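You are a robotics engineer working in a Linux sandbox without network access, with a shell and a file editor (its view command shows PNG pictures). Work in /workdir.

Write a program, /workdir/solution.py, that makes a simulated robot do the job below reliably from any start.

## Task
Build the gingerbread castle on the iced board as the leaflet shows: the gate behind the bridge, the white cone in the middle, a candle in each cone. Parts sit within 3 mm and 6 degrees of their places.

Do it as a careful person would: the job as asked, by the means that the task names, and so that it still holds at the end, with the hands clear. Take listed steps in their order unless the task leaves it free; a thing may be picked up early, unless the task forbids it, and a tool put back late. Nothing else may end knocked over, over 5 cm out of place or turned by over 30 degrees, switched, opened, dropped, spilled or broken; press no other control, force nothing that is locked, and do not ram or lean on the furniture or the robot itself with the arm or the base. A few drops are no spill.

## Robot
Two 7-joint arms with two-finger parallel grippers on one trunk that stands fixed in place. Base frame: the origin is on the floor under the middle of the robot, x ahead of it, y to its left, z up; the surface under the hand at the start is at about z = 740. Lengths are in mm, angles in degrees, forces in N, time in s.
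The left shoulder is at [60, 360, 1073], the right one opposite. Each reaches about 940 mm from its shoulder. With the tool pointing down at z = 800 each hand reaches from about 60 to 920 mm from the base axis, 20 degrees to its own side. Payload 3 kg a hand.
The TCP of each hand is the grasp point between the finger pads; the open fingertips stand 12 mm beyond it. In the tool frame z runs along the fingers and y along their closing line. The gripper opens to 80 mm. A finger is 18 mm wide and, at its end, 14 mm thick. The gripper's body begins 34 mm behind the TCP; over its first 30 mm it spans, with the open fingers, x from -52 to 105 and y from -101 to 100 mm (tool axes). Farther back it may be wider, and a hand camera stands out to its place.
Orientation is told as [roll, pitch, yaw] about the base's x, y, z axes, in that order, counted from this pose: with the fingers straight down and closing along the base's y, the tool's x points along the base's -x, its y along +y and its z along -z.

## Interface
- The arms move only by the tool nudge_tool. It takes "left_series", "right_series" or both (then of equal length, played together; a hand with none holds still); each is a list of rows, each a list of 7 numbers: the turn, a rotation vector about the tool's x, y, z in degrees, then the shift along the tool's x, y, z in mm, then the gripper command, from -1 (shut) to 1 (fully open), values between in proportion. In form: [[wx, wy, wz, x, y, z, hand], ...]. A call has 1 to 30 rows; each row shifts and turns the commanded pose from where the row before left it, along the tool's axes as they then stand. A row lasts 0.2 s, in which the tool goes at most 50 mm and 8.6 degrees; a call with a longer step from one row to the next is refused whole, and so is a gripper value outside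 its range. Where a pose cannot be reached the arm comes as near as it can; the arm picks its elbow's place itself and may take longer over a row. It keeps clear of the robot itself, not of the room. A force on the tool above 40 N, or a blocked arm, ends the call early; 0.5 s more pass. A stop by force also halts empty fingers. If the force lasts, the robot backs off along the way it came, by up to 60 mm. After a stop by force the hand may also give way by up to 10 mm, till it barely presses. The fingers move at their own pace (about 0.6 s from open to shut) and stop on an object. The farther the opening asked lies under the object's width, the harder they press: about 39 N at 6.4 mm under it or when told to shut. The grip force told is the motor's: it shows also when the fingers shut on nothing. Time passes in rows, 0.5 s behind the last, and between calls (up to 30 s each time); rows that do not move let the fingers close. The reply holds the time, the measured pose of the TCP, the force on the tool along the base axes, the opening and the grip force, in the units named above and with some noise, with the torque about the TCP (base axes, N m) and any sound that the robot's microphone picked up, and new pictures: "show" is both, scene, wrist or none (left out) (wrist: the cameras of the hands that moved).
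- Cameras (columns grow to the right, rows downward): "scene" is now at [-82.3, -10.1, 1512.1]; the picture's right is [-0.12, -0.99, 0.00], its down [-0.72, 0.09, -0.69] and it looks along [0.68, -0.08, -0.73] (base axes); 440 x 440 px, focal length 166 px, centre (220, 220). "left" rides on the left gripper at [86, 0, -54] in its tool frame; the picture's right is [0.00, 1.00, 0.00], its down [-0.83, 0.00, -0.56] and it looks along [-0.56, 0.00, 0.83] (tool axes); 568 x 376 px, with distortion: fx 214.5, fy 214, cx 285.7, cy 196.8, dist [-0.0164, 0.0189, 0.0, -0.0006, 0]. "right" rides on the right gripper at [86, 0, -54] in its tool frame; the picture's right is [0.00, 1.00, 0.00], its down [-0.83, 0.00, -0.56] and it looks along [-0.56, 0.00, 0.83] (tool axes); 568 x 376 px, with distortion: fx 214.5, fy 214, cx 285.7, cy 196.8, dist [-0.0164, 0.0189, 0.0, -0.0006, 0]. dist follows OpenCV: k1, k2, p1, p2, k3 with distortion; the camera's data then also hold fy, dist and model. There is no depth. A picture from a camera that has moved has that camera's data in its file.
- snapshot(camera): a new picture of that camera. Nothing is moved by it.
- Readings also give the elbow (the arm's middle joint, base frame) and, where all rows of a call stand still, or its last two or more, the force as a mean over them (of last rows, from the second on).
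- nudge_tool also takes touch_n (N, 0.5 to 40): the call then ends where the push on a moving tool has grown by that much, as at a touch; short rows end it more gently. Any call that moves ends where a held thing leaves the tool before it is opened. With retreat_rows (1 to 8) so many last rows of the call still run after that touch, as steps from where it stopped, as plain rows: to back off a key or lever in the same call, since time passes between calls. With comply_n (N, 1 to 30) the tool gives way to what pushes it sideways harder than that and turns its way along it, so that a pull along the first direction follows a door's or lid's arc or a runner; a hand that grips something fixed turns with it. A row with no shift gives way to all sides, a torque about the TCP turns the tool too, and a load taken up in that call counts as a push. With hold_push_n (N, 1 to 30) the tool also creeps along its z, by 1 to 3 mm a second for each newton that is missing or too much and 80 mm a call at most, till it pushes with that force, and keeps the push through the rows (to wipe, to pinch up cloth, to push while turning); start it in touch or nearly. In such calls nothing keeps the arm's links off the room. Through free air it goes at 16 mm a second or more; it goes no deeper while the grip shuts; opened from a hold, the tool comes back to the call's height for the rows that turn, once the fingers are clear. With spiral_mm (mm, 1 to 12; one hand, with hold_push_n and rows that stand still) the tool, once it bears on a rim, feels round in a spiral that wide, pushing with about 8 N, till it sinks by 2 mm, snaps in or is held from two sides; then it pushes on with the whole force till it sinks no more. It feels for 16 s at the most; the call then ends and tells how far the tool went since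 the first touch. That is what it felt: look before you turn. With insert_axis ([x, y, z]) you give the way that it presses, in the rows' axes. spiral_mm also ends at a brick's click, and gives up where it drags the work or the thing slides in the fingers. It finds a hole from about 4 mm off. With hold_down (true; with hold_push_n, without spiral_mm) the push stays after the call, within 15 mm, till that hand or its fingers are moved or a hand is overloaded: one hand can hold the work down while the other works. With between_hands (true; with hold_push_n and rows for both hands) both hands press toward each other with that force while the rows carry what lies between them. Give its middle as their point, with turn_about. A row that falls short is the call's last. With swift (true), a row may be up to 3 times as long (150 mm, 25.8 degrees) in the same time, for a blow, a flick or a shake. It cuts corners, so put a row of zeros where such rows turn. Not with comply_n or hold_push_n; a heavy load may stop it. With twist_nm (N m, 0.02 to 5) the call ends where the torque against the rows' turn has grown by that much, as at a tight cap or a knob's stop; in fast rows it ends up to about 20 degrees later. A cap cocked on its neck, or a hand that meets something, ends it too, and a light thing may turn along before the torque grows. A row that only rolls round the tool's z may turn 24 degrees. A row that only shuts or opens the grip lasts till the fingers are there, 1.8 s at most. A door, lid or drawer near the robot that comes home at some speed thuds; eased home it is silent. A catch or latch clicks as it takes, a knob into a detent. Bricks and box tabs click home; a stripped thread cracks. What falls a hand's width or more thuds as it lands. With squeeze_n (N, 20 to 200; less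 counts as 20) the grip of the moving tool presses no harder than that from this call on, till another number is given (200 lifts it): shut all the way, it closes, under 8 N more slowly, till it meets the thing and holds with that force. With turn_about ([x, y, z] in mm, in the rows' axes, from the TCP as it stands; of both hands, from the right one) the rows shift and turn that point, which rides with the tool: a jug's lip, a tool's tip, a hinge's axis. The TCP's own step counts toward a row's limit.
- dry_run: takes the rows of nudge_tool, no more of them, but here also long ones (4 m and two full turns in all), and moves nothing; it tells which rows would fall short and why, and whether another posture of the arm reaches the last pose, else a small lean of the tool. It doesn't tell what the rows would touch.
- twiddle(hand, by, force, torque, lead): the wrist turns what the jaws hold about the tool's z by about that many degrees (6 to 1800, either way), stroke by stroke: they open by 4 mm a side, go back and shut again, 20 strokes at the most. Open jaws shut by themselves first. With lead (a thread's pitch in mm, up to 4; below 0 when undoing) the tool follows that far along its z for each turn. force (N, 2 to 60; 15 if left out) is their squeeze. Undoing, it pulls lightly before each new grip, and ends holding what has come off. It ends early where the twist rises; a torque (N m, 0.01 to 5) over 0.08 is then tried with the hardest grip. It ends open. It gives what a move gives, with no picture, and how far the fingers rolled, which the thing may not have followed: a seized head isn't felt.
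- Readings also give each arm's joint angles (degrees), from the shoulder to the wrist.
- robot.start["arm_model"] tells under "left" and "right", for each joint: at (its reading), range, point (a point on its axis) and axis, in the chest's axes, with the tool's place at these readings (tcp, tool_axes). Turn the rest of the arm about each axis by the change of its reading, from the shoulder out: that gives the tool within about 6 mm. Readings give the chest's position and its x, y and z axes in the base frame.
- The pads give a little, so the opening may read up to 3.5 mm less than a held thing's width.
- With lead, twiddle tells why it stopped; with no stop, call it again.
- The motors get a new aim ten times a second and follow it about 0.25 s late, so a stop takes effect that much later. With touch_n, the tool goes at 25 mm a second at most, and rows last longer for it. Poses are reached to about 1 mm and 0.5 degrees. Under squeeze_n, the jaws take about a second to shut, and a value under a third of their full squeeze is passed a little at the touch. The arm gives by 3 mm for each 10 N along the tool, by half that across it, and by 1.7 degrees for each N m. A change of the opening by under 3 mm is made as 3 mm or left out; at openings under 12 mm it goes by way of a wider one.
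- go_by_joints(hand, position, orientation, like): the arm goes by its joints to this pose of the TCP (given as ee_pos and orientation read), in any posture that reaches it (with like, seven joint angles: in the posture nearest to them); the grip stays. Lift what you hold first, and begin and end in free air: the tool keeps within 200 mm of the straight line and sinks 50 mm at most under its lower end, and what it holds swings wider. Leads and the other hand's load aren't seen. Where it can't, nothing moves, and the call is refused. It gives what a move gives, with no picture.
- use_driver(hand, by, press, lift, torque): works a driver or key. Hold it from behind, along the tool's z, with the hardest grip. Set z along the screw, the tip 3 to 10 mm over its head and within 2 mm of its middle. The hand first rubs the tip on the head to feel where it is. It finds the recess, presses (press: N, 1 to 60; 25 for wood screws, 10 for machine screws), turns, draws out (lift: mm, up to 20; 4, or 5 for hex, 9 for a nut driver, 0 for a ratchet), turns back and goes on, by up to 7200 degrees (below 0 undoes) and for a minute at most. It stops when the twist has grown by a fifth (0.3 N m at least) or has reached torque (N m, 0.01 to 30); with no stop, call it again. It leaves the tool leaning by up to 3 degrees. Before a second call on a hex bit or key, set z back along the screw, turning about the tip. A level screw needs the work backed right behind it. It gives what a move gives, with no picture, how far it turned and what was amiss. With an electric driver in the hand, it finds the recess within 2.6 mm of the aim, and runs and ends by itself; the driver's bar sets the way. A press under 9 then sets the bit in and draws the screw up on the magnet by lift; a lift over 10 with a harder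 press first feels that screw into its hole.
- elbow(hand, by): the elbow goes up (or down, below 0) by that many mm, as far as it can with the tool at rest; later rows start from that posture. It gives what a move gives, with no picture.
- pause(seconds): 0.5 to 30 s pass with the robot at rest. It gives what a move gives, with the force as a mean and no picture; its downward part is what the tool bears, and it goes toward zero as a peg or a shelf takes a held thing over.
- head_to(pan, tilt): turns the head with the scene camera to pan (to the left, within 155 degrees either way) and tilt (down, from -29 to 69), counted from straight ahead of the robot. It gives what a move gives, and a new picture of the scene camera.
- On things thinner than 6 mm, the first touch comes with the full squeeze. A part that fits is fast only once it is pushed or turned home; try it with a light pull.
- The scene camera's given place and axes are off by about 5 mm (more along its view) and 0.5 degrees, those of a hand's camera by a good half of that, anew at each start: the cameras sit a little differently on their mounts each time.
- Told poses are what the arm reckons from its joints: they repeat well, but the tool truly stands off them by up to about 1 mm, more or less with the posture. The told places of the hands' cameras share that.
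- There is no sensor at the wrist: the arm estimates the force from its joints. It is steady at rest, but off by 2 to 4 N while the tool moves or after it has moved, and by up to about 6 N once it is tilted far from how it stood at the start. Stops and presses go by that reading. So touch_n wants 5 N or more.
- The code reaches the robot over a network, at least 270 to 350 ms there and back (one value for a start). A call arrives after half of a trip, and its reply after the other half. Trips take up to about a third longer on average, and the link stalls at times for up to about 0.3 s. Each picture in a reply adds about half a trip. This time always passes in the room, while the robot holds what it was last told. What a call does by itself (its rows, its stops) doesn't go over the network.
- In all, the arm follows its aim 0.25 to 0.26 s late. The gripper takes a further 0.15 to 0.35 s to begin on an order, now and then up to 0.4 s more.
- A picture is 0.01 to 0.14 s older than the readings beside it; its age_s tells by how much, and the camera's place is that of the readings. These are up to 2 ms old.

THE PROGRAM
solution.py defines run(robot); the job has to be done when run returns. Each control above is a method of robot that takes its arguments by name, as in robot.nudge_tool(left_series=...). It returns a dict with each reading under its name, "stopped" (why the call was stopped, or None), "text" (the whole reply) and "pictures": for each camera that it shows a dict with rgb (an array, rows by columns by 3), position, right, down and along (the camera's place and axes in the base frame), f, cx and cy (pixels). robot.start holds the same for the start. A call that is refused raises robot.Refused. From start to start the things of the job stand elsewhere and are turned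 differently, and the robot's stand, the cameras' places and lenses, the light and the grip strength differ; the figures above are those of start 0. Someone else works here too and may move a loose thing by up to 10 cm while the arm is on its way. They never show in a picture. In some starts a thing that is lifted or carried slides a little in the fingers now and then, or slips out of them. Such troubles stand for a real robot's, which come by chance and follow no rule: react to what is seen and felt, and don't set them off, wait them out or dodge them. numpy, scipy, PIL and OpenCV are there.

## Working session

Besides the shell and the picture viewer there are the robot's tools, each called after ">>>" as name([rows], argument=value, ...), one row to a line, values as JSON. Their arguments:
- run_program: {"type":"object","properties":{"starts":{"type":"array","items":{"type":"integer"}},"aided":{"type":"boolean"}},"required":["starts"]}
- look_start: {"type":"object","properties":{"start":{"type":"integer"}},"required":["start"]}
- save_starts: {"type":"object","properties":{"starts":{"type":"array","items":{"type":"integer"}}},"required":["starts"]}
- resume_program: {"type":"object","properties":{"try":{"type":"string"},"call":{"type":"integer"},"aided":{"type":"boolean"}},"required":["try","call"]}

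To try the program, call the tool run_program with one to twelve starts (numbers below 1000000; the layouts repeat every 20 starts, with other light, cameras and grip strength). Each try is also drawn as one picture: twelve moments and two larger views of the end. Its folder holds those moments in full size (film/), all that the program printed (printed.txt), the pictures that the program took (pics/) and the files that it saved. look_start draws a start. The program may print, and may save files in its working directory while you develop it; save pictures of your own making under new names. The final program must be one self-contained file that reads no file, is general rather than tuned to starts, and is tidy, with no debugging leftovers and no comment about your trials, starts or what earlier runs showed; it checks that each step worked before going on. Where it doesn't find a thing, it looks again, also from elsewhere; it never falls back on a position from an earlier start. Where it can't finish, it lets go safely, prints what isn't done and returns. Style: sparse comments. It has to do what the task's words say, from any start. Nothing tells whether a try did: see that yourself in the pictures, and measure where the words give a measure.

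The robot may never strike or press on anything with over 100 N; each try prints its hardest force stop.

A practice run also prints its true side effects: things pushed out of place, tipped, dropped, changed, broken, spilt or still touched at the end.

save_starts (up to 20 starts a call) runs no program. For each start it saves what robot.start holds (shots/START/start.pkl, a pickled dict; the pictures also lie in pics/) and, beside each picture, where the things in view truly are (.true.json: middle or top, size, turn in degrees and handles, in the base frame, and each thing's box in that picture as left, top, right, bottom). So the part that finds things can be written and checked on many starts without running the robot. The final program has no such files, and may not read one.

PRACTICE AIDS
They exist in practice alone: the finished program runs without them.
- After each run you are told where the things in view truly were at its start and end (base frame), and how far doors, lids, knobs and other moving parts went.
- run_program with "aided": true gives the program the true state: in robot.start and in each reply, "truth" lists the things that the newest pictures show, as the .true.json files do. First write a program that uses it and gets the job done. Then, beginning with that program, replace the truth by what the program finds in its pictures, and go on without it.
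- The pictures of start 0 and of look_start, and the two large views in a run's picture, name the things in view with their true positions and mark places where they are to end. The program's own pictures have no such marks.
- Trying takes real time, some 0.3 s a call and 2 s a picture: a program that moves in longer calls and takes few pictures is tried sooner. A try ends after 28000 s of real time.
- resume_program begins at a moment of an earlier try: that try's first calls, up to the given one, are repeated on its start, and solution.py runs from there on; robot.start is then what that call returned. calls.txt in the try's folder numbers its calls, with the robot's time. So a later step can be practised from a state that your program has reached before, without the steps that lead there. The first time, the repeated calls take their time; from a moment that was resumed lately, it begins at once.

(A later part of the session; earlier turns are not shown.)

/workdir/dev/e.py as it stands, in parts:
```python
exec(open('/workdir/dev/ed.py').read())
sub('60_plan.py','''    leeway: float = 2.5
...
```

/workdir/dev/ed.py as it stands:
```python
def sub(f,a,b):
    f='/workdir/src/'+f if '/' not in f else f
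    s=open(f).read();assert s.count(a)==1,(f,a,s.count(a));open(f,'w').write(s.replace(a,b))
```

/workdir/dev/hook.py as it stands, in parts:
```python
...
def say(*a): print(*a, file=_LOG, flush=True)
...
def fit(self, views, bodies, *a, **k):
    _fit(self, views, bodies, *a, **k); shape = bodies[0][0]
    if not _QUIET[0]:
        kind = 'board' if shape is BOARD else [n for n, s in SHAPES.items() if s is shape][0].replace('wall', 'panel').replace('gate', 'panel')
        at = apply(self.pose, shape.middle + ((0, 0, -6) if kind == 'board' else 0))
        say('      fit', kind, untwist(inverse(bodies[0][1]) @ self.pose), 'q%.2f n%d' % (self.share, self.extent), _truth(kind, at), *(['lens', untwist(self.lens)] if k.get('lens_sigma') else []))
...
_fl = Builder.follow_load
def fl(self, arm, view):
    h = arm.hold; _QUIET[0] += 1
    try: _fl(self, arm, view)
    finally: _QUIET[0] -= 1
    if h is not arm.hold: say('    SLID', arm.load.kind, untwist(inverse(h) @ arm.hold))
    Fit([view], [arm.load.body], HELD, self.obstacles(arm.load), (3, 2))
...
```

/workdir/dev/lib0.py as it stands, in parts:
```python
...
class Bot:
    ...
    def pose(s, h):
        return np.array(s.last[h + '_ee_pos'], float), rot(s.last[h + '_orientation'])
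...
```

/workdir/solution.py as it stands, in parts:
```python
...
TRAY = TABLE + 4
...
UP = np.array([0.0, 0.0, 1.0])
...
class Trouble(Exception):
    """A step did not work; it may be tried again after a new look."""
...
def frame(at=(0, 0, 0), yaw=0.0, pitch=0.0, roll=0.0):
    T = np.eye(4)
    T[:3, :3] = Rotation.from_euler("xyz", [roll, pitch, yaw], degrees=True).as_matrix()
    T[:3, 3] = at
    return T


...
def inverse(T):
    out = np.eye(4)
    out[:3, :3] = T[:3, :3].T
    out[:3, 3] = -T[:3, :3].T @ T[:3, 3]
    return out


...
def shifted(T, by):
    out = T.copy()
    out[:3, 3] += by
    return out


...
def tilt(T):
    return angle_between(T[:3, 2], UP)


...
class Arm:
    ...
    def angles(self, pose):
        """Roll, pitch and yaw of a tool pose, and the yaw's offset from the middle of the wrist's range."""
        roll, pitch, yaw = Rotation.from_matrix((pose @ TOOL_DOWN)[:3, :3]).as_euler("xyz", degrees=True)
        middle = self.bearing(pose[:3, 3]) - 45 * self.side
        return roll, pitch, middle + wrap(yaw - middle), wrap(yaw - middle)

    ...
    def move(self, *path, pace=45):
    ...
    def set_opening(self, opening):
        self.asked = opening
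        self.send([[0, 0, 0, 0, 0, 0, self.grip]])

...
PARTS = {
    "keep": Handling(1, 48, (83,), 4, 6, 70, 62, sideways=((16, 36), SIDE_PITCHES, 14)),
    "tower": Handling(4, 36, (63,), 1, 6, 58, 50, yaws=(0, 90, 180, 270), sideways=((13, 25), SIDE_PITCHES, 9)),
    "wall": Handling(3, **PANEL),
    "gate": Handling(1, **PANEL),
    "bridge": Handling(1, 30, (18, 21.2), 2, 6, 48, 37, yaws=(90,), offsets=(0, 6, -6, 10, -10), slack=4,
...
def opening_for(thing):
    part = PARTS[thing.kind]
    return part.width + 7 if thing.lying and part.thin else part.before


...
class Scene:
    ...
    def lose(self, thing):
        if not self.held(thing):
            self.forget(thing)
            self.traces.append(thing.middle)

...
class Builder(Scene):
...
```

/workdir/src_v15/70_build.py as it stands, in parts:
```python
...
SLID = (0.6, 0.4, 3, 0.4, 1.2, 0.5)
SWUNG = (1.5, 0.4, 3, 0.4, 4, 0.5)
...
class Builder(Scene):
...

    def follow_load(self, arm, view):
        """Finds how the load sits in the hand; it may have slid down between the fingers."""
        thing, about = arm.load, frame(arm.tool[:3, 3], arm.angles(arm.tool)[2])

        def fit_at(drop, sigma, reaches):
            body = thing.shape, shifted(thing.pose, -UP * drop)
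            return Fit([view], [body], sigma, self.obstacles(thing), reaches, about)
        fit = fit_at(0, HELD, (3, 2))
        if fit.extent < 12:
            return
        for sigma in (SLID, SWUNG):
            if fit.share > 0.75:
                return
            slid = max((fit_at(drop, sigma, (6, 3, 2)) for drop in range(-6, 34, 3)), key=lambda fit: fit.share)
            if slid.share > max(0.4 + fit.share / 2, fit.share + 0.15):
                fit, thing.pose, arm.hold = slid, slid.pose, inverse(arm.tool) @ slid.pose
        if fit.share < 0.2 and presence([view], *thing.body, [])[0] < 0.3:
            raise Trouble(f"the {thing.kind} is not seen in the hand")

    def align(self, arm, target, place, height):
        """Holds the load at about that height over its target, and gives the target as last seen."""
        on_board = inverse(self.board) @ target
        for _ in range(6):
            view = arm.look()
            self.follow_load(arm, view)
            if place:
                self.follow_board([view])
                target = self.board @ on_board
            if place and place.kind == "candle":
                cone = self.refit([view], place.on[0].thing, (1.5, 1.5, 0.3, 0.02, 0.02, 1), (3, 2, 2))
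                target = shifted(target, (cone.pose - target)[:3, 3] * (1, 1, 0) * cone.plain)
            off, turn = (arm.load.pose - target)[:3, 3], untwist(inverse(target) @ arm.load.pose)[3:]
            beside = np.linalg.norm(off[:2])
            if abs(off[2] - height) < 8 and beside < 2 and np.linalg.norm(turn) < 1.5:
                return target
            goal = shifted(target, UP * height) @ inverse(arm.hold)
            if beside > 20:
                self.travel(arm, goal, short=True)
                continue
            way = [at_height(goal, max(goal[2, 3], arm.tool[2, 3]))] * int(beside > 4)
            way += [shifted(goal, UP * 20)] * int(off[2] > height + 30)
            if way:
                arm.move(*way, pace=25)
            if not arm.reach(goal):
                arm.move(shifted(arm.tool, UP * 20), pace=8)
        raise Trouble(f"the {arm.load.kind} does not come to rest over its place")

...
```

```bash
cd /workdir; cat mk.sh; cat dev/r6.py; sed -n 60,140p dev/hook.py
```

```text
#!/bin/bash
# mk.sh [final]
cd /workdir; cat src/[0-9]*.py > solution.py
[ "$1" = final ] || cat dev/hook.py >> solution.py
python3 -m py_compile solution.py && wc -l solution.py; rm -rf __pycache__
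_st = striping
def striping(view, pose, others):
    r = _st(view, pose, others)
    if not _QUIET[0]: say('    STRIPES %.2f' % r, 'dist %d' % np.linalg.norm(view.eye - pose[:3, 3]), pose[:3, 3], pose[:3, 2])
    return r
def run(robot):
    b = Builder(robot); _LAST['r'] = robot.start
    rng = np.random.default_rng(int(robot.start['pictures']['scene']['rgb'].sum()))
    DROPS.extend([("candle", rng.uniform(22, 40), rng.uniform(3, 14) * rng.choice([-1, 1]), (rng.uniform(20, 90), rng.uniform(-45, 45), 0)) for _ in range(3)])
    finishing(b, 0)
    _QUIET[0] += 1
    try: r = _review(self, *a, **k)
    finally: _QUIET[0] -= 1
    if r: say('  GONE', [(t.kind, t.pose[:3, 3]) for t in r])
    return r
Builder.review = review
_plan = Builder.plan
def save(b):
    os.makedirs('s', exist_ok=True)
    pickle.dump(dict(board=b.board, room=vars(b.room), sites=b.sites, trays=b.trays, traces=b.traces, arms=[(a.mount, a.balance, a.asked) for a in b.arms],
        things=[(t.kind, t.pose, b.places.index(t.place) if t.place else None) for t in b.things], sockets=b.sockets), open('s/%07.1f.pkl' % _LAST['r']['clock'], 'wb'))
_move = Arm.move
def move(self, *path, **k):
    _move(self, *path, **k)
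    if k.get('pace') == 5: say('    near err', (self.tool - path[-1])[:3, 3], untwist(inverse(path[-1]) @ self.tool)[3:])
Arm.move = move
def plan(self, place):
    t = time.process_time(); save(self); p = _plan(self, place); d = p.place
    say('PLAN', self.places.index(place), place.kind, p.arm.name, 'direct' if d else 'RAISE %s g%d %s' % (p.then.place is not None, p.then.grasp, np.array(p.then.arm.angles(p.then.pick.tool))) if p.then else 'RELAY', 'cost %.1f' % p.cost, 'grasp', p.grasp, np.array(p.arm.angles(p.pick.tool)[1:3]), np.array(p.arm.angles(p.put.tool)[1:3]), 'short %.1f' % p.put.short, '%.1fs' % (time.process_time() - t))
    return p
Builder.plan = plan
_feel = Arm.feel
def feel(self, *path, **k):
    r = _feel(self, *path, **k); say('    feel', r, 'err', (self.tool - path[-1])[:3, 3], untwist(inverse(path[-1]) @ self.tool)[3:], 'F', _LAST['r'][self.name + '_ft_force']); return r
Arm.feel = feel
_fl = Builder.follow_load
def fl(self, arm, view):
    h = arm.hold; _QUIET[0] += 1
    try: _fl(self, arm, view)
    finally: _QUIET[0] -= 1
    if h is not arm.hold: say('    SLID', arm.load.kind, untwist(inverse(h) @ arm.hold))
    Fit([view], [arm.load.body], HELD, self.obstacles(arm.load), (3, 2))
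Builder.follow_load = fl
_vf = Builder.verify
def vf(self, thing, views, marks):
    P, pl = thing.pose, thing.place; _QUIET[0] += 1
    try: r = _vf(self, thing, views, marks)
    finally: _QUIET[0] -= 1
    if not thing.place: say('  ASKEW', self.places.index(pl), thing.kind, untwist(inverse(P) @ thing.pose), _truth(thing.kind.replace('wall', 'panel').replace('gate', 'panel'), apply(P, thing.shape.middle)))
    return r
Builder.verify = vf
_sp = Builder.search_places
def sp(self, views):
    n = len(self.things); _QUIET[0] += 1
    try: _sp(self, views)
    finally: _QUIET[0] -= 1
    for t in self.things[n:]: say('  ADOPT', t.kind, t.pose[:3, 3], t.place is not None)
Builder.search_places = sp
_tr = Trouble.__init__
def tr(self, *a): say('TROUBLE', *a, 'call', _B[0].robot.n); _tr(self, *a)
Trouble.__init__ = tr
_init = Builder.__init__
def init(self, robot): _init(self, _Spy(robot)); _B.append(self)
Builder.__init__ = init
_run = run
def run(robot):
    try: _run(robot)
    except Exception: say(traceback.format_exc()); print(traceback.format_exc()[-600:])
    print('calls', _N, 'clock', _LAST['r']['clock'], 'cpu %.0f' % time.process_time(), 'MB', resource.getrusage(resource.RUSAGE_SELF).ru_maxrss // 1024)
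```

```bash
cd /workdir; cat > dev/r7.py <<'E'
_grip = Builder.grip; _SEEN = []; _RNG = np.random.default_rng(3)
def grip(self, arm, thing, grasp, away):
    say('    GRIP', thing.kind, 'tilt %.1f' % tilt(thing.pose))
    _grip(self, arm, thing, grasp, away)
    if PARTS[thing.kind].socket and thing.foot < TRAY + 4 and all(np.linalg.norm(p - thing.middle) > 15 for p in _SEEN) and (thing.kind == 'candle' or len(_SEEN) < 2):
        _SEEN.append(thing.middle)
        yaw = _RNG.uniform(0, 360) if thing.kind == 'candle' else _RNG.choice([90, 270])
        about = thing.pose @ frame(UP * 6, yaw)
        arm.move(shifted(about @ frame(pitch=4.5 if thing.kind == 'candle' else 3) @ inverse(about) @ arm.tool, UP * 3), pace=4)
        arm.load = None; arm.set_opening(opening_for(thing)); arm.move(shifted(arm.tool, UP * 40), pace=10); self.lose(thing)
        raise Trouble(f'harness {len(_SEEN)}')
Builder.grip = grip
E
./mk.sh; cat dev/r7.py >> solution.py
```

```text
2003 solution.py
```

>>> run_program(starts=[126,101,112], aided=true)

```text
start 126: the program ran to its end; ended at 1296 s after 642 calls; force stops 0; side effects: none; picture: runs/042_start126/film.png
truly, at the start (base frame, mm): iced cake board middle [548.0, -27.0, 749.0], turned -105.0 degrees; big gingerbread tower middle [637.0, 297.0, 800.0], turned -87.0 degrees; grooved gingerbread tower middle [631.0, 387.0, 790.0], turned -87.0 degrees; grooved gingerbread tower middle [642.0, 207.0, 790.0], turned -87.0 degrees; grooved gingerbread tower middle [552.0, 382.0, 790.0], turned 3.0 degrees; grooved gingerbread tower middle [562.0, 203.0, 790.0], turned 93.0 degrees; gingerbread gate panel middle [594.0, -412.0, 777.0], turned -93.0 degrees; gingerbread window panel middle [652.0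, -415.0, 777.0], turned -93.0 degrees; gingerbread window panel middle [536.0, -409.0, 777.0], turned -93.0 degrees; gingerbread window panel middle [478.0, -406.0, 777.0], turned -93.0 degrees; pink wafer cone middle [475.0, 378.0, 769.0], turned -87.0 degrees; birthday candle middle [416.0, -323.0, 772.0], turned -93.0 degrees; pink wafer cone middle [486.0, 198.0, 769.0], turned -87.0 degrees; birthday candle middle [414.0, -363.0, 772.0], turned -93.0 degrees; pink wafer cone middle [402.0, 373.0, 769.0], turned -87.0 degrees; birthday candle middle [412.0, -403.0, 772.0], turned -93.0 degrees
truly, at the end (base frame, mm): iced cake board middle [548.0, -27.0, 749.0], turned -105.0 degrees; big gingerbread tower middle [568.0, -33.0, 808.0], turned -104.0 degrees; grooved gingerbread tower middle [493.0, -77.0, 798.0], turned -14.0 degrees; grooved gingerbread tower middle [645.0, 12.0, 798.0], turned 166.0 degrees; grooved gingerbread tower middle [524.0, 43.0, 798.0], turned -104.0 degrees; grooved gingerbread tower middle [614.0, -108.0, 798.0], turned 75.0 degrees; gingerbread gate panel middle [509.0, -17.0, 791.0], turned -105.0 degrees; gingerbread window panel middle [629.0, -50.0, 791.0], turned -105.0 degrees; gingerbread window panel middle [585.0, 27.0, 791.0], turned -15.0 degrees; gingerbread window panel middle [554.0, -93.0, 791.0], turned 165.0 degrees; pink wafer cone middle [525.0, 43.0, 862.0], turned -41.0 degrees; birthday candle middle [614.0, -109.0, 901.0], turned -50.0 degrees; pink wafer cone middle [645.0, 11.0, 862.0], turned -118.0 degrees; birthday candle middle [645.0, 11.0, 901.0], turned -64.0 degrees; pink wafer cone middle [493.0, -77.0, 862.0], turned 167.0 degrees; birthday candle middle [525.0, 43.0, 901.0], turned -69.0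 degrees
Setback: harness 1.
Setback: harness 2.
Setback: harness 3.
Setback: harness 4.
Setback: harness 5.
Setback: harness 6.
Setback: harness 7.
The castle is built.
calls [574, 167] clock 1295.4 cpu 65 MB 185

start 101: the program ran to its end; ended at 1638 s after 817 calls; force stops 0; side effects: none; picture: runs/042_start101/film.png
truly, at the start (base frame, mm): iced cake board middle [601.0, -133.0, 749.0], turned -100.0 degrees; big gingerbread tower middle [674.0, 157.0, 800.0], turned -97.0 degrees; grooved gingerbread tower middle [686.0, 246.0, 790.0], turned -97.0 degrees; grooved gingerbread tower middle [663.0, 67.0, 790.0], turned -97.0 degrees; grooved gingerbread tower middle [606.0, 256.0, 790.0], turned -7.0 degrees; grooved gingerbread tower middle [583.0, 78.0, 790.0], turned 83.0 degrees; gingerbread gate panel middle [625.0, -442.0, 777.0], turned -91.0 degrees; gingerbread window panel middle [683.0, -443.0, 777.0], turned -91.0 degrees; gingerbread window panel middle [567.0, -441.0, 777.0], turned -91.0 degrees; gingerbread window panel middle [509.0, -439.0, 777.0], turned -91.0 degrees; pink wafer cone middle [530.0, 266.0, 769.0], turned -97.0 degrees; birthday candle middle [444.0, -358.0, 772.0], turned -91.0 degrees; pink wafer cone middle [507.0, 87.0, 769.0], turned -97.0 degrees; birthday candle middle [444.0, -398.0, 772.0], turned -91.0 degrees; pink wafer cone middle [457.0, 275.0, 769.0], turned -97.0 degrees; birthday candle middle [443.0, -438.0, 772.0], turned -91.0 degrees
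truly, at the end (base frame, mm): iced cake board middle [601.0, -133.0, 749.0], turned -100.0 degrees; big gingerbread tower middle [623.0, -137.0, 808.0], turned -100.0 degrees; grooved gingerbread tower middle [551.0, -187.0, 798.0], turned -10.0 degrees; grooved gingerbread tower middle [696.0, -87.0, 798.0], turned 170.0 degrees; grooved gingerbread tower middle [573.0, -65.0, 798.0], turned -100.0 degrees; grooved gingerbread tower middle [673.0, -209.0, 798.0], turned 80.0 degrees; gingerbread gate panel middle [563.0, -125.0, 791.0], turned -100.0 degrees; gingerbread window panel middle [685.0, -148.0, 791.0], turned -100.0 degrees; gingerbread window panel middle [634.0, -76.0, 791.0], turned 170.0 degrees; gingerbread window panel middle [612.0, -198.0, 791.0], turned 170.0 degrees; pink wafer cone middle [673.0, -209.0, 862.0], turned -167.0 degrees; birthday candle middle [673.0, -209.0, 901.0], turned -81.0 degrees; pink wafer cone middle [695.0, -87.0, 862.0], turned -123.0 degrees; birthday candle middle [551.0, -187.0, 901.0], turned -81.0 degrees; pink wafer cone middle [551.0, -186.0, 862.0], turned -152.0 degrees; birthday candle middle [695.0, -87.0, 901.0], turned -53.0 degrees
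Setback: harness 1.
Setback: harness 2.
Setback: a candle is not where it was.
Setback: the pink cone is not where it was.
Setback: harness 3.
Setback: harness 4.
Setback: harness 5.
Setback: harness 6.
Setback: the candle does not go in.
Setback: the candle does not go in.
Setback: harness 7.
Setback: not sitting right: candle.
The castle is built.
calls [748, 207] clock 1638.0 cpu 88 MB 188

start 112: the program ran to its end; ended at 1288 s after 647 calls; force stops 0; side effects: none; picture: runs/042_start112/film.png
truly, at the start (base frame, mm): iced cake board middle [589.0, 13.0, 749.0], turned -83.0 degrees; big gingerbread tower middle [671.0, 332.0, 800.0], turned -87.0 degrees; grooved gingerbread tower middle [666.0, 422.0, 790.0], turned -87.0 degrees; grooved gingerbread tower middle [676.0, 242.0, 790.0], turned -87.0 degrees; grooved gingerbread tower middle [586.0, 418.0, 790.0], turned 3.0 degrees; grooved gingerbread tower middle [596.0, 238.0, 790.0], turned 93.0 degrees; gingerbread gate panel middle [633.0, -268.0, 777.0], turned -92.0 degrees; gingerbread window panel middle [691.0, -269.0, 777.0], turned -92.0 degrees; gingerbread window panel middle [575.0, -266.0, 777.0], turned -92.0 degrees; gingerbread window panel middle [517.0, -264.0, 777.0], turned -92.0 degrees; pink wafer cone middle [509.0, 413.0, 769.0], turned -87.0 degrees; pink wafer cone middle [519.0, 234.0, 769.0], turned -87.0 degrees; pink wafer cone middle [436.0, 409.0, 769.0], turned -87.0 degrees; pink wafer cone middle [441.0, 319.0, 769.0], turned -87.0 degrees; white wafer cone middle [514.0, 323.0, 769.0], turned -87.0 degrees; chocolate bridge middle [591.0, 328.0, 752.0], turned -87.0 degrees
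truly, at the end (base frame, mm): iced cake board middle [589.0, 13.0, 749.0], turned -83.0 degrees; big gingerbread tower middle [611.0, 16.0, 808.0], turned -82.0 degrees; grooved gingerbread tower middle [664.0, 85.0, 798.0], turned -173.0 degrees; grooved gingerbread tower middle [541.0, 69.0, 798.0], turned -82.0 degrees; grooved gingerbread tower middle [557.0, -54.0, 798.0], turned 8.0 degrees; grooved gingerbread tower middle [681.0, -38.0, 798.0], turned 98.0 degrees; gingerbread gate panel middle [549.0, 7.0, 791.0], turned -83.0 degrees; gingerbread window panel middle [604.0, 78.0, 791.0], turned -172.0 degrees; gingerbread window panel middle [619.0, -46.0, 791.0], turned -172.0 degrees; gingerbread window panel middle [673.0, 24.0, 791.0], turned -83.0 degrees; pink wafer cone middle [665.0, 86.0, 862.0], turned -29.0 degrees; birthday candle middle [558.0, -54.0, 901.0], turned -116.0 degrees; pink wafer cone middle [542.0, 69.0, 862.0], turned -155.0 degrees; birthday candle middle [542.0, 69.0, 901.0], turned -71.0 degrees; pink wafer cone middle [558.0, -54.0, 862.0], turned -139.0 degrees; birthday candle middle [681.0, -37.0, 901.0], turned -85.0 degrees
Setback: harness 1.
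Setback: harness 2.
Setback: the pink cone is not where it was.
Setback: harness 3.
Setback: harness 4.
Setback: harness 5.
Setback: harness 6.
Setback: harness 7.
The castle is built.
calls [591, 173] clock 1288.3 cpu 73 MB 185
```

```bash
cd /workdir; cp final_v15.py solution.py; for r in runs/042*; do echo $r; grep -E "TROUBLE|GRIP (candle|wall|gate)|ASKEW|SLID" $r/log.txt | cut -c1-110; done
```

```text
runs/042_start101
    GRIP wall tilt 0.0
TROUBLE harness 1 call 161
    GRIP wall tilt 0.0
    GRIP wall tilt 0.0
TROUBLE harness 2 call 201
    GRIP wall tilt 0.0
TROUBLE a candle is not where it was call 232
    GRIP wall tilt 0.0
    GRIP gate tilt 0.0
TROUBLE the pink cone is not where it was call 368
    GRIP candle tilt 0.0
TROUBLE harness 3 call 453
    GRIP candle tilt 5.1
    GRIP candle tilt 0.0
TROUBLE harness 4 call 492
    GRIP candle tilt 0.0
    SLID candle [ 1.5 -0.1 -0.1 -0.  -1.5 -0. ]
    GRIP candle tilt 0.0
TROUBLE harness 5 call 530
    GRIP candle tilt 0.0
    GRIP candle tilt 0.0
TROUBLE harness 6 call 569
    GRIP candle tilt 1.8
TROUBLE the candle does not go in call 635
TROUBLE the candle does not go in call 687
    SLID candle [-3.7 -0.1  0.5  0.   4.6  0. ]
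    GRIP candle tilt 0.0
TROUBLE harness 7 call 728
    GRIP candle tilt 0.0
    GRIP candle tilt 0.0
  ASKEW 15 candle [-0.5  0.1  0.   3.5  2.8 -0. ] T(d[121.9 -23.7  -0.7] yaw-53 tilt0)
TROUBLE not sitting right: candle call 787
    GRIP candle tilt 4.4
runs/042_start112
    GRIP wall tilt 0.0
TROUBLE harness 1 call 157
    GRIP wall tilt 0.0
    GRIP wall tilt 0.0
TROUBLE harness 2 call 194
    GRIP wall tilt 0.0
    GRIP wall tilt 0.0
    GRIP gate tilt 0.0
    SLID gate [  1.6   0.1 -21.6   0.1  -1.1  -0.1]
TROUBLE the pink cone is not where it was call 304
    GRIP candle tilt 0.0
TROUBLE harness 3 call 437
    GRIP candle tilt 0.0
    GRIP candle tilt 0.0
TROUBLE harness 4 call 473
    GRIP candle tilt 0.0
    GRIP candle tilt 0.0
TROUBLE harness 5 call 510
    GRIP candle tilt 0.0
    GRIP candle tilt 0.0
TROUBLE harness 6 call 551
    GRIP candle tilt 0.0
    GRIP candle tilt 0.0
TROUBLE harness 7 call 591
    GRIP candle tilt 0.0
    SLID candle [ 3.2 -0.   1.  -0.  -4.   0. ]
runs/042_start126
    GRIP wall tilt 0.0
TROUBLE harness 1 call 175
    GRIP wall tilt 0.0
    GRIP wall tilt 0.0
TROUBLE harness 2 call 215
    GRIP wall tilt 0.0
    GRIP wall tilt 0.0
    SLID wall [  0.1   0.1 -24.2  -0.1  -0.   -0.1]
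    GRIP gate tilt 0.0
    SLID pink cone [  0.2   0.1 -20.8  -0.   -0.2  -0. ]
    GRIP candle tilt 0.0
TROUBLE harness 3 call 447
    GRIP candle tilt 5.0
    GRIP candle tilt 0.0
TROUBLE harness 4 call 484
    GRIP candle tilt 0.0
TROUBLE harness 5 call 500
    GRIP candle tilt 0.0
    GRIP candle tilt 0.0
TROUBLE harness 6 call 542
    GRIP candle tilt 0.0
    GRIP candle tilt 5.1
    GRIP candle tilt 0.0
TROUBLE harness 7 call 605
    GRIP candle tilt 0.0
```

```bash
cd /workdir; awk '/harness 6/{f=1} /harness 7/{f=0} f' runs/042_start101/log.txt | grep -vE "fit board|near err|fit pink|stop right" | cut -c1-150 | head -90
```

```text
TROUBLE harness 6 call 569
  look 153 right [ 366.3 -452.7  955.9] [ -0.1   1.1 -16.8] open 79.8 t=1190 elb [ -23. -333. 1388.]
  look 154 right [ 437.4 -481.5  960. ] [ 0.1 19.8 42.8] open 79.8 t=1194 elb [  86. -366. 1398.]
  look 155 right [ 432.  -434.5  955.2] [ -0.1   9.7 -76.4] open 79.8 t=1200 elb [  53. -353. 1399.]
  search 0.3s [('candle', 444, -475, 744, 0, 0)] unsure []
PLAN 15 candle right direct cost 3.0 grasp 0 [ 0. 30.] [-0.  79.9] short 0.0 0.1s
  look 156 right [ 444.7 -475.1  831.8] [ 0.  -0.1 29.7] open 23.8 t=1208 elb [ 171. -392. 1378.]
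      fit candle [ 0.  -0.4  0.   0.   0.   0. ] q0.50 n82 T(d[106.1 288.4 129. ] yaw-81 tilt0)
      fit candle [ 4.5 -0.6  0.1 -0.   0.   0. ] q0.59 n81 T(d[102.1 286.4 128.9] yaw-81 tilt0)
      fit candle [-0.1 -1.6 -0.  -1.8 -0.2  0. ] q0.68 n81 T(d[106.1 288.9 129. ] yaw-81 tilt0)
    GRIP candle tilt 1.8
    feel False err [0.4 0.3 0.2] [ 0.  -0.1 -0.1] F [0.1, 0.1, 1.9]
  look 157 right [ 445.2 -475.5  777.3] [-1.8 -0.3 30.1] open 23.8 t=1212 elb [ 227. -405. 1350.]
      fit candle [-0.1 -0.3  0.   0.  -0.  -0. ] q0.63 n80 T(d[106.  289.1 129. ] yaw-81 tilt0)
      fit candle [-1.3 -0.2  0.1  0.  -0.  -0. ] q0.61 n80 T(d[107.1 289.7 128.9] yaw-81 tilt0)
      fit candle [-1.2 -0.2  0.1  0.  -0.2 -0. ] q0.62 n80 T(d[107.1 289.7 128.9] yaw-81 tilt0)
  look 158 right [573.9 -63.  998. ] [ 0.2 -0.2 79.7] open 5.9 t=1225 elb [ 191. -294. 1365.]
      fit candle [-0.1 -0.  -0.   0.  -0.  -0. ] q0.76 n44 T(d[121.2 -23.4 -91.7] yaw-53 tilt0)
    feel False err [ 0.2 -0.2  0.1] [-0.1 -0.  -0.3] F [0.0, 1.2, 1.6]
  look 159 right [573.2 -63.5 932.5] [ 0.2 -0.2 80.2] open 5.9 t=1230 elb [ 216. -284. 1350.]
      fit candle [-0.  -0.1  0.   0.   0.  -0. ] q0.78 n44 T(d[121.8 -22.9 -26.2] yaw-53 tilt0)
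    feel False err [-0.1 -0.1  0.9] [ 0.4 -0.  -0.2] F [0.9, 0.1, 0.3]
    feel True err [-0.2 -0.5 15. ] [-0.1 -0.  -0.2] F [-0.2, -1.2, 0.0]
    feel True err [ 0.7  0.3 14.9] [ 0.2 -0.   0.1] F [-0.2, 0.8, 1.0]
  look 160 right [572.8 -63.5 932.3] [-0.1 -0.2 79.9] open 5.9 t=1238 elb [ 215. -284. 1350.]
      fit candle [-0.  -0.1  0.   0.  -0.  -0. ] q0.79 n44 T(d[122.2 -22.9 -26. ] yaw-53 tilt0)
    feel False err [-0.5  0.2 -0.3] [0.2 0.  0.1] F [0.4, -1.0, 2.0]
    feel True err [ 0.2 -0.2 14.8] [ 0.2  0.  -0.4] F [0.2, 1.7, 1.4]
    feel True err [-0.   0.5 14.8] [-0.1 -0.1  0.1] F [1.7, 1.7, 1.2]
  look 161 right [573.7 -63.1 998.8] [ 0.1 -0.3 79.8] open 5.9 t=1250 elb [ 191. -295. 1365.]
      fit candle [-0. -0. -0.  0. -0. -0.] q0.77 n44 T(d[121.4 -23.3 -92.5] yaw-53 tilt0)
    feel False err [ 0.2 -0.1 -0.4] [-0.   0.4  0. ] F [-0.6, 1.7, 2.1]
  look 162 right [573.8 -63.  932.3] [ 0.1  0.2 79.8] open 5.9 t=1255 elb [ 217. -284. 1349.]
      fit candle [-0. -0.  0.  0.  0. -0.] q0.76 n44 T(d[121.3 -23.4 -26. ] yaw-53 tilt0)
    feel False err [-0.3 -0.3  0. ] [-0.1 -0.1 -0.4] F [-0.7, 1.3, 2.0]
    feel True err [ 0.4  0.2 14.8] [-0.1  0.  -0. ] F [-0.1, 0.0, 3.2]
    feel True err [ 0.5  0.  14.8] [-0.1  0.   0.1] F [0.1, 1.3, 3.1]
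  look 163 right [571.7 -63.3 932.3] [-0.3 -0.2 79.9] open 5.9 t=1264 elb [ 215. -285. 1351.]
      fit candle [-0.1 -0.1  0.   0.1 -0.  -0. ] q0.79 n44 T(d[ -20.7 -123.1  -26. ] yaw-81 tilt0)
    feel False err [ 0.3 -0.1 -0.1] [-0.1  0.   0.1] F [0.6, -0.3, 1.3]
    feel True err [ 0.9  0.1 14.8] [-0.1  0.   0.2] F [1.6, -0.8, 1.2]
    feel True err [ 0.6 -0.1 14.7] [ 0.1 -0.1  0.2] F [0.5, -3.5, 0.8]
  look 164 right [ 573.6  -62.9 1000. ] [-0.1 -0.4 80.3] open 5.9 t=1276 elb [ 191. -296. 1365.]
      fit candle [-0.1 -0.  -0.   0.  -0.  -0. ] q0.76 n44 T(d[121.4 -23.5 -93.7] yaw-53 tilt0)
    feel False err [ 0.  0. -0.] [-0.  -0.   0.2] F [2.2, -1.2, 2.5]
  look 165 right [573.5 -62.7 932.7] [ 0.1 -0.2 79.8] open 5.9 t=1281 elb [ 217. -285. 1349.]
      fit candle [-0.1 -0.1  0.   0.1 -0.  -0. ] q0.78 n44 T(d[121.5 -23.7 -26.4] yaw-53 tilt0)
    feel False err [ 0.8 -0.3  0.3] [-0.   0.  -0.3] F [0.4, 0.2, 3.0]
    feel True err [ 0.8  0.  14.5] [0.  0.  0.2] F [-0.6, 0.8, 1.1]
    feel True err [ 0.3 -0.2 14.6] [ 0.2 -0.6 -0.3] F [-0.3, 1.1, 2.5]
  look 166 right [572.7 -62.3 932. ] [ 0.2 -0.4 80.3] open 5.9 t=1289 elb [ 217. -286. 1349.]
      fit candle [-0. -0.  0.  0.  0. -0.] q0.77 n44 T(d[122.3 -24.2 -25.7] yaw-53 tilt0)
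    feel False err [ 0.4 -0.3  0.1] [-0.1 -0.2  0.2] F [0.4, -0.5, 0.9]
    feel True err [ 0.7 -0.2 15. ] [-0.1 -0.2  0.2] F [1.1, 0.7, 2.0]
    feel True err [ 0.4  0.1 15. ] [0.6 0.2 0.3] F [2.2, 0.0, 2.6]
TROUBLE the candle does not go in call 635
  look 167 right [572.9 -64.2 999.1] [ 0.  -0.5 79.7] open 5.9 t=1302 elb [ 190. -297. 1366.]
      fit candle [-0.1 -0.  -0.   0.  -0.  -0. ] q0.76 n44 T(d[122.1 -22.2 -92.7] yaw-53 tilt0)
    feel False err [ 0.4 -0.3  1. ] [-0.   0.3  0.3] F [1.2, -0.5, 0.2]
  look 168 right [573.6 -62.8 933.5] [ 0.1  0.1 79.7] open 5.9 t=1307 elb [ 217. -286. 1349.]
      fit candle [-0.  -0.   0.   0.1 -0.  -0. ] q0.77 n44 T(d[121.4 -23.6 -27.2] yaw-53 tilt0)
    feel False err [ 0.2  0.7 -0.5] [ 0.  -0.2  0.3] F [0.5, 1.0, 1.6]
    feel True err [ 0.   0.4 14.6] [ 0.  -0.2 -0.2] F [-0.4, 0.5, 2.2]
    feel True err [ 0.2  0.5 14.5] [0.  0.3 0.3] F [-0.7, 0.7, 1.3]
  look 169 right [572.2 -62.2 932.3] [ 0.1  0.1 79.7] open 5.9 t=1316 elb [ 217. -286. 1350.]
      fit candle [-0.1 -0.  -0.   0.  -0.  -0. ] q0.75 n44 T(d[122.9 -24.2 -26. ] yaw-53 tilt0)
    feel False err [ 0.2  0.1 -0.1] [-0.  -0.2 -0.3] F [1.4, 0.5, 2.7]
    feel True err [ 0.5  0.1 14.6] [-0.   0.1  0.1] F [0.6, 0.2, 2.2]
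    feel True err [ 0.1  0.1 14.6] [0.3 0.  0.1] F [1.1, -0.1, 2.2]
  look 170 right [573.9 -63.3 999.2] [-0.3 -0.3 80.4] open 5.9 t=1328 elb [ 192. -297. 1365.]
      fit candle [-0. -0. -0.  0. -0. -0.] q0.75 n44 T(d[121.1 -23.1 -92.9] yaw-53 tilt0)
    feel False err [0.2 0.  0.4] [-0.3  0.1  0.5] F [-0.7, 0.1, 1.6]
  look 171 right [573.8 -63.  933.3] [ 0.3 -0.1 79.5] open 5.9 t=1333 elb [ 218. -287. 1349.]
      fit candle [-0. -0.  0.  0. -0. -0.] q0.76 n44 T(d[121.3 -23.4 -27. ] yaw-53 tilt0)
    feel False err [-0.6  0.5  0.1] [0.3 0.  0. ] F [1.1, 1.6, 0.8]
    feel True err [-0.   0.4 14.4] [0.3 0.1 0. ] F [-1.0, -1.6, 2.0]
    feel True err [ 0.9 -0.7 14.8] [-0.2 -0.5  0. ] F [0.2, -1.5, 1.3]
  look 172 right [574.9 -62.6 931.8] [ 0.3 -0.6 80. ] open 5.9 t=1342 elb [ 220. -288. 1349.]
      fit candle [-0.1 -0.   0.   0.1 -0.  -0. ] q0.74 n44 T(d[120.2 -23.8 -25.5] yaw-53 tilt0)
    feel False err [0.1 0.5 0.1] [ 0.1  0.  -0.3] F [-0.7, 1.6, 0.9]
    feel True err [ 0.1  0.7 15.1] [0.1 0.  0.3] F [-0.1, -0.5, 2.4]
    feel True err [ 0.2  0.2 15.2] [-0.4  0.  -0.2] F [1.5, 0.0, 1.7]
  look 173 right [572.8 -63.4 998.8] [ 0.  -0.2 79.8] open 5.9 t=1354 elb [ 192. -298. 1365.]
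      fit candle [-0. -0.  0.  0.  0. -0.] q0.76 n44 T(d[122.2 -23.1 -92.5] yaw-53 tilt0)
    feel False err [0.3 0.3 0.8] [0.1 0.1 0.2] F [1.2, 0.5, 2.6]
  look 174 right [573.6 -62.8 933.2] [ 0.  -0.1 79.8] open 5.9 t=1359 elb [ 219. -288. 1349.]
      fit candle [-0.1 -0.  -0.   0.  -0.  -0. ] q0.73 n44 T(d[121.4 -23.6 -26.9] yaw-53 tilt0)
    feel False err [0.2 0.1 0.3] [0.1 0.  0.2] F [1.8, 0.0, 2.2]
    feel True err [ 0.8 -0.2 14.6] [-0.2  0.4  0.2] F [0.2, -0.2, 1.5]
    feel True err [-0.2  0.4 14.4] [-0.2 -0.1 -0.3] F [-0.4, -0.9, 1.9]
```

```bash
cd /workdir; python3 - <<'E'
import numpy as np,collections
D=collections.defaultdict(list)
for l in open('/tmp/ih.txt'):
    p=l.split()
    if not l.startswith('042'): D[p[2]].append(list(map(float,p[3:])))
for k,a in D.items():
    a=np.array(a);a=a[a[:,0]>.5]
    if len(a):print(k,len(a),'q0',np.percentile(a[:,0],[2,50]).round(2),'gain',np.percentile(a[:,2],[50,95,100]).round(2),'dx',np.percentile(a[:,3],[0,5,50,95,100]).round(1),'tilt',np.percentile(a[:,6],[50,95,100]).round(1))
E
grep -v "^042" /tmp/ih.txt | awk '$3=="candle" && $6>0.04 && $4>0.5' | sort | head -30; for s in 112 126; do echo $s; awk '/harness 3/{f=1} f' runs/042_start$s/log.txt | grep -E "look|feel True|SLID|GRIP|TROUBLE" | awk '/look/{l=$2} /feel True/{print l, $0} /SLID|TROUBLE/{print l,$0}' | cut -c1-70 | awk '!/feel/ || / 1[0-9]\.[0-9 ]*\] \[/' | head -24; done
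```

```text
keep 49 q0 [0.63 0.85] gain [0.   0.02 0.02] dx [-0.4 -0.1  0.2  0.7  1.2] tilt [0.2 0.5 0.6]
tower 146 q0 [0.65 0.81] gain [0.   0.01 0.03] dx [-0.3 -0.1  0.2  0.5  0.9] tilt [0.2 0.4 0.8]
wall 143 q0 [0.56 0.75] gain [0.02 0.05 0.08] dx [-1.1 -0.2  0.5  1.   2.4] tilt [0.7 1.3 2.2]
gate 48 q0 [0.57 0.75] gain [0.02 0.05 0.05] dx [-0.1  0.   0.6  1.2  1.3] tilt [0.7 1.3 1.4]
pink_cone 188 q0 [0.77 0.84] gain [0.02 0.06 0.09] dx [-1.1 -1.  -0.7 -0.3  0.2] tilt [0.3 0.7 1.1]
white_cone 45 q0 [0.56 0.77] gain [0.03 0.09 0.09] dx [-1.2 -1.1 -0.7 -0.5 -0.4] tilt [0.2 0.6 0.7]
candle 130 q0 [0.68 0.8 ] gain [0.03 0.11 0.16] dx [-2.4 -0.2  0.4  1.1  1.3] tilt [0.7 1.6 3.1]
031t172 122 candle 0.77 0.86 0.10 0.5 -0.0 1.0 0.9
031t173 111 candle 0.78 0.87 0.09 1.2 -0.1 0.1 1.9
031t173 116 candle 0.77 0.82 0.05 0.5 0.0 0.5 0.8
031t174 121 candle 0.69 0.81 0.12 0.7 -0.0 1.1 1.0
031t174 126 candle 0.76 0.87 0.10 0.9 -0.1 0.6 1.5
031t175 132 candle 0.73 0.78 0.05 1.0 0.2 0.5 1.0
031t175 133 candle 0.76 0.82 0.06 1.0 0.1 0.4 1.0
031t176 107 candle 0.74 0.83 0.08 0.8 0.1 1.2 1.3
031t176 117 candle 0.73 0.80 0.06 0.3 0.0 0.9 0.6
031t176 122 candle 0.78 0.84 0.06 0.8 0.0 0.5 1.0
031t176 127 candle 0.78 0.84 0.05 0.6 0.0 0.7 1.0
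031t177 134 candle 0.80 0.89 0.09 0.8 0.1 -0.1 1.4
031t178 106 candle 0.78 0.85 0.07 0.7 0.0 0.7 1.2
031t178 111 candle 0.75 0.86 0.11 1.0 0.0 0.4 1.5
031t178 116 candle 0.68 0.82 0.13 1.3 -0.0 1.1 1.8
031t178 121 candle 0.79 0.89 0.10 1.1 0.0 0.2 1.5
031t178 126 candle 0.73 0.83 0.10 -0.1 0.0 1.2 0.3
031t179 106 candle 0.77 0.87 0.10 1.0 -0.0 0.8 1.4
031t179 111 candle 0.67 0.81 0.13 1.2 0.0 0.6 1.5
031t179 116 candle 0.79 0.88 0.09 0.7 -0.0 0.7 0.9
031t179 126 candle 0.75 0.86 0.11 0.4 0.0 1.2 0.6
031t180 112 candle 0.77 0.86 0.08 0.5 -0.1 0.9 0.7
031t180 127 candle 0.79 0.85 0.06 0.5 -0.1 0.7 0.9
034t185 106 candle 0.76 0.88 0.12 0.4 -0.0 1.2 0.6
034t185 111 candle 0.80 0.87 0.07 0.5 -0.0 0.6 0.9
034t185 116 candle 0.76 0.84 0.08 0.6 -0.0 0.8 0.9
034t185 121 candle 0.72 0.85 0.13 0.3 -0.0 1.5 0.3
034t185 126 candle 0.67 0.77 0.10 0.6 -0.0 0.8 0.6
034t187 131 candle 0.76 0.84 0.07 0.4 0.0 1.0 0.6
034t188 107 candle 0.73 0.80 0.07 0.4 0.1 0.9 1.0
112
 TROUBLE harness 3 call 437
128 TROUBLE harness 4 call 473
138 TROUBLE harness 5 call 510
148 TROUBLE harness 6 call 551
158 TROUBLE harness 7 call 591
165     feel True err [ 0.8 -0.5 14.8] [-0.3 -0.2  0.1] F [-0.1, 0.4, 
165     feel True err [-0.3  0.6 14.8] [ 0.   0.2 -0.5] F [1.5, 0.6, 0
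166     feel True err [ 1.1  0.4 15. ] [ 0.3 -0.1 -0.1] F [-0.5, -0.7,
166     feel True err [ 0.   0.1 14.7] [-0.  -0.6  0.1] F [-0.7, -1.3,
168     SLID candle [ 3.2 -0.   1.  -0.  -4.   0. ]
126
 TROUBLE harness 3 call 447
126 TROUBLE harness 4 call 484
131 TROUBLE harness 5 call 500
141 TROUBLE harness 6 call 542
156 TROUBLE harness 7 call 605
```

```bash
cd /workdir; python3 - <<'E'
exec(open('/workdir/dev/ed.py').read())
sub('src/70_build.py','def follow_load(self, arm, view):','def follow_load(self, arm, view, missed=False):')
sub('src/70_build.py','''        if fit.extent < 12:
            return
        for sigma in (SLID, SWUNG):''','''        if fit.extent < 12:
            return
        if missed and thing.kind == "candle":  # its lean toward the camera hardly shows
            swung = fit_at(0, SWUNG, (6, 3, 2, 2))
            if swung.share > fit.share + 0.04 and np.linalg.norm((swung.pose - thing.pose)[:2, 3]) > 1.6:
                fit, thing.pose, arm.hold = swung, swung.pose, inverse(arm.tool) @ swung.pose
        for sigma in (SLID, SWUNG):''')
sub('src/70_build.py','''            self.follow_load(arm, view)
            if place:''','''            self.follow_load(arm, view, missed=self.failures[place or arm.load] > 0)
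            if place:''')
sub('dev/hook.py','def fl(self, arm, view):','def fl(self, arm, view, **k):')
sub('dev/hook.py','try: _fl(self, arm, view)','try: _fl(self, arm, view, **k)')
sub('dev/r7.py',"(thing.kind == 'candle' or len(_SEEN) < 2)","thing.kind == 'candle'")
sub('dev/r7.py',"about = thing.pose @ frame(UP * 6, yaw)","about = frame(thing.pose[:3, 3] + UP * 6, arm.angles(arm.tool)[2] + 180 * (len(_SEEN) % 2) + _RNG.uniform(-25, 25))")
sub('dev/r7.py',"pitch=4.5 if","pitch=5.5 if")
E
./mk.sh final; cp solution.py final_v16.py; rm -rf src_v16; cp -r src src_v16; ./mk.sh; cat dev/r7.py >> solution.py
```

```text
1889 solution.py
2007 solution.py
```

>>> run_program(starts=[101,117], aided=true)

```text
start 101: the program ran to its end; ended at 1234 s after 597 calls; force stops 0; side effects: none; picture: runs/043_start101/film.png
truly, at the start (base frame, mm): iced cake board middle [601.0, -133.0, 749.0], turned -100.0 degrees; big gingerbread tower middle [674.0, 157.0, 800.0], turned -97.0 degrees; grooved gingerbread tower middle [686.0, 246.0, 790.0], turned -97.0 degrees; grooved gingerbread tower middle [663.0, 67.0, 790.0], turned -97.0 degrees; grooved gingerbread tower middle [606.0, 256.0, 790.0], turned -7.0 degrees; grooved gingerbread tower middle [583.0, 78.0, 790.0], turned 83.0 degrees; gingerbread gate panel middle [625.0, -442.0, 777.0], turned -91.0 degrees; gingerbread window panel middle [683.0, -443.0, 777.0], turned -91.0 degrees; gingerbread window panel middle [567.0, -441.0, 777.0], turned -91.0 degrees; gingerbread window panel middle [509.0, -439.0, 777.0], turned -91.0 degrees; pink wafer cone middle [530.0, 266.0, 769.0], turned -97.0 degrees; birthday candle middle [444.0, -358.0, 772.0], turned -91.0 degrees;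 pink wafer cone middle [507.0, 87.0, 769.0], turned -97.0 degrees; birthday candle middle [444.0, -398.0, 772.0], turned -91.0 degrees; pink wafer cone middle [457.0, 275.0, 769.0], turned -97.0 degrees; birthday candle middle [443.0, -438.0, 772.0], turned -91.0 degrees
truly, at the end (base frame, mm): iced cake board middle [601.0, -133.0, 749.0], turned -100.0 degrees; big gingerbread tower middle [623.0, -136.0, 808.0], turned -100.0 degrees; grooved gingerbread tower middle [551.0, -187.0, 798.0], turned -10.0 degrees; grooved gingerbread tower middle [695.0, -87.0, 798.0], turned 169.0 degrees; grooved gingerbread tower middle [573.0, -65.0, 798.0], turned -100.0 degrees; grooved gingerbread tower middle [673.0, -209.0, 798.0], turned 80.0 degrees; gingerbread gate panel middle [562.0, -126.0, 791.0], turned -100.0 degrees; gingerbread window panel middle [685.0, -148.0, 791.0], turned -100.0 degrees; gingerbread window panel middle [633.0, -76.0, 791.0], turned 170.0 degrees; gingerbread window panel middle [611.0, -198.0, 791.0], turned 170.0 degrees; pink wafer cone middle [673.0, -209.0, 862.0], turned -167.0 degrees; birthday candle middle [696.0, -88.0, 901.0], turned -72.0 degrees; pink wafer cone middle [696.0, -87.0, 862.0], turned -123.0 degrees; birthday candle middle [673.0, -209.0, 901.0], turned -87.0 degrees; pink wafer cone middle [551.0, -187.0, 862.0], turned -152.0 degrees; birthday candle middle [572.0, -64.0, 901.0], turned -29.0 degrees
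Setback: harness 1.
Setback: harness 2.
Setback: harness 3.
Setback: harness 4.
Setback: harness 5.
The castle is built.
calls [533, 155] clock 1233.7 cpu 66 MB 185

start 117: the program ran to its end; ended at 1874 s after 947 calls; force stops 0; side effects: gb candle2 on the floor; picture: runs/043_start117/film.png
truly, at the start (base frame, mm): iced cake board middle [709.0, -93.0, 749.0], turned -83.0 degrees; big gingerbread tower middle [820.0, 212.0, 800.0], turned -88.0 degrees; grooved gingerbread tower middle [816.0, 302.0, 790.0], turned -88.0 degrees; grooved gingerbread tower middle [824.0, 122.0, 790.0], turned -88.0 degrees; grooved gingerbread tower middle [736.0, 298.0, 790.0], turned 2.0 degrees; grooved gingerbread tower middle [744.0, 118.0, 790.0], turned 92.0 degrees; gingerbread gate panel middle [768.0, -432.0, 777.0], turned -89.0 degrees; gingerbread window panel middle [826.0, -431.0, 777.0], turned -89.0 degrees; gingerbread window panel middle [710.0, -433.0, 777.0], turned -89.0 degrees; gingerbread window panel middle [652.0, -434.0, 777.0], turned -89.0 degrees; pink wafer cone middle [659.0, 295.0, 769.0], turned -88.0 degrees; birthday candle middle [585.0, -355.0, 772.0], turned -89.0 degrees; pink wafer cone middle [667.0, 115.0, 769.0], turned -88.0 degrees; birthday candle middle [586.0, -395.0, 772.0], turned -89.0 degrees; pink wafer cone middle [587.0, 292.0, 769.0], turned -88.0 degrees; birthday candle middle [586.0, -435.0, 772.0], turned -89.0 degrees
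truly, at the end (base frame, mm): iced cake board middle [709.0, -93.0, 749.0], turned -83.0 degrees; big gingerbread tower middle [731.0, -90.0, 808.0], turned -82.0 degrees; grooved gingerbread tower middle [661.0, -36.0, 798.0], turned -83.0 degrees; grooved gingerbread tower middle [784.0, -21.0, 798.0], turned -173.0 degrees; grooved gingerbread tower middle [677.0, -160.0, 798.0], turned 7.0 degrees; grooved gingerbread tower middle [801.0, -144.0, 798.0], turned 97.0 degrees; gingerbread gate panel middle [669.0, -99.0, 791.0], turned -83.0 degrees; gingerbread window panel middle [724.0, -29.0, 791.0], turned -173.0 degrees; gingerbread window panel middle [792.0, -83.0, 791.0], turned -83.0 degrees; gingerbread window panel middle [739.0, -152.0, 791.0], turned -173.0 degrees; pink wafer cone middle [678.0, -160.0, 862.0], turned -5.0 degrees; pink wafer cone middle [801.0, -143.0, 862.0], turned -110.0 degrees; birthday candle middle [661.0, -35.0, 901.0], turned -69.0 degrees; pink wafer cone middle [661.0, -36.0, 862.0], turned -126.0 degrees; pink wafer cone middle [785.0, -21.0, 862.0], turned -80.0 degrees; birthday candle middle [801.0, -143.0, 901.0], turned -75.0 degrees
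Setback: harness 1.
Setback: harness 2.
Setback: harness 3.
Setback: harness 4.
Setback: the candle does not go in.
Setback: the candle does not go in.
Setback: the candle does not go in.
Setback: the candle does not go in.
Setback: not found: candle.
Setback: harness 5.
Setback: not found: candle.
Setback: not found: candle.
Setback: not found: candle.
Setback: not found: candle.
Setback: not found: candle.
Setback: not found: candle.
Not done, not in place: 1 x candle
calls [883, 255] clock 1874.0 cpu 104 MB 210
```

```bash
cd /workdir; cp final_v16.py solution.py; for r in runs/043*; do echo $r; awk '/harness 1/{f=1} f' $r/log.txt | awk '/look/{l=$2} /feel True/ && / 1[0-9]\.[0-9 ]*\] \[/{print l, "miss"} /SLID|TROUBLE|GRIP|ASKEW/{print l,$0}' | cut -c1-90 | uniq; done
```

```text
runs/043_start101
 TROUBLE harness 1 call 402
108     GRIP candle tilt 0.0
113     GRIP candle tilt 0.0
114 TROUBLE harness 2 call 441
118     GRIP candle tilt 0.0
123     GRIP candle tilt 0.0
124 TROUBLE harness 3 call 480
128     GRIP candle tilt 0.0
129 TROUBLE harness 4 call 498
133     GRIP candle tilt 0.0
138     GRIP candle tilt 0.0
139 TROUBLE harness 5 call 539
143     GRIP candle tilt 0.0
148     GRIP candle tilt 0.0
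runs/043_start117
 TROUBLE harness 1 call 397
108     GRIP candle tilt 0.0
113     GRIP candle tilt 0.0
114 TROUBLE harness 2 call 434
118     GRIP candle tilt 0.0
123     GRIP candle tilt 0.0
124 TROUBLE harness 3 call 471
128     GRIP candle tilt 0.0
129 TROUBLE harness 4 call 488
133     GRIP candle tilt 0.0
136 miss
137 miss
139 miss
141 miss
143 miss
144 miss
144 TROUBLE the candle does not go in call 556
146 miss
148 miss
150 miss
151 miss
153 miss
154 miss
154 TROUBLE the candle does not go in call 610
156 miss
157 miss
159 miss
160 miss
162 miss
164 miss
164 TROUBLE the candle does not go in call 664
166 miss
168 miss
170 miss
171 miss
173 miss
174 miss
174 TROUBLE the candle does not go in call 718
186 TROUBLE not found: candle call 752
187     GRIP candle tilt 0.0
188 TROUBLE harness 5 call 763
200 TROUBLE not found: candle call 794
201     GRIP candle tilt 0.0
206     GRIP candle tilt 0.0
219 TROUBLE not found: candle call 857
228 TROUBLE not found: candle call 880
237 TROUBLE not found: candle call 902
246 TROUBLE not found: candle call 924
255 TROUBLE not found: candle call 946
```

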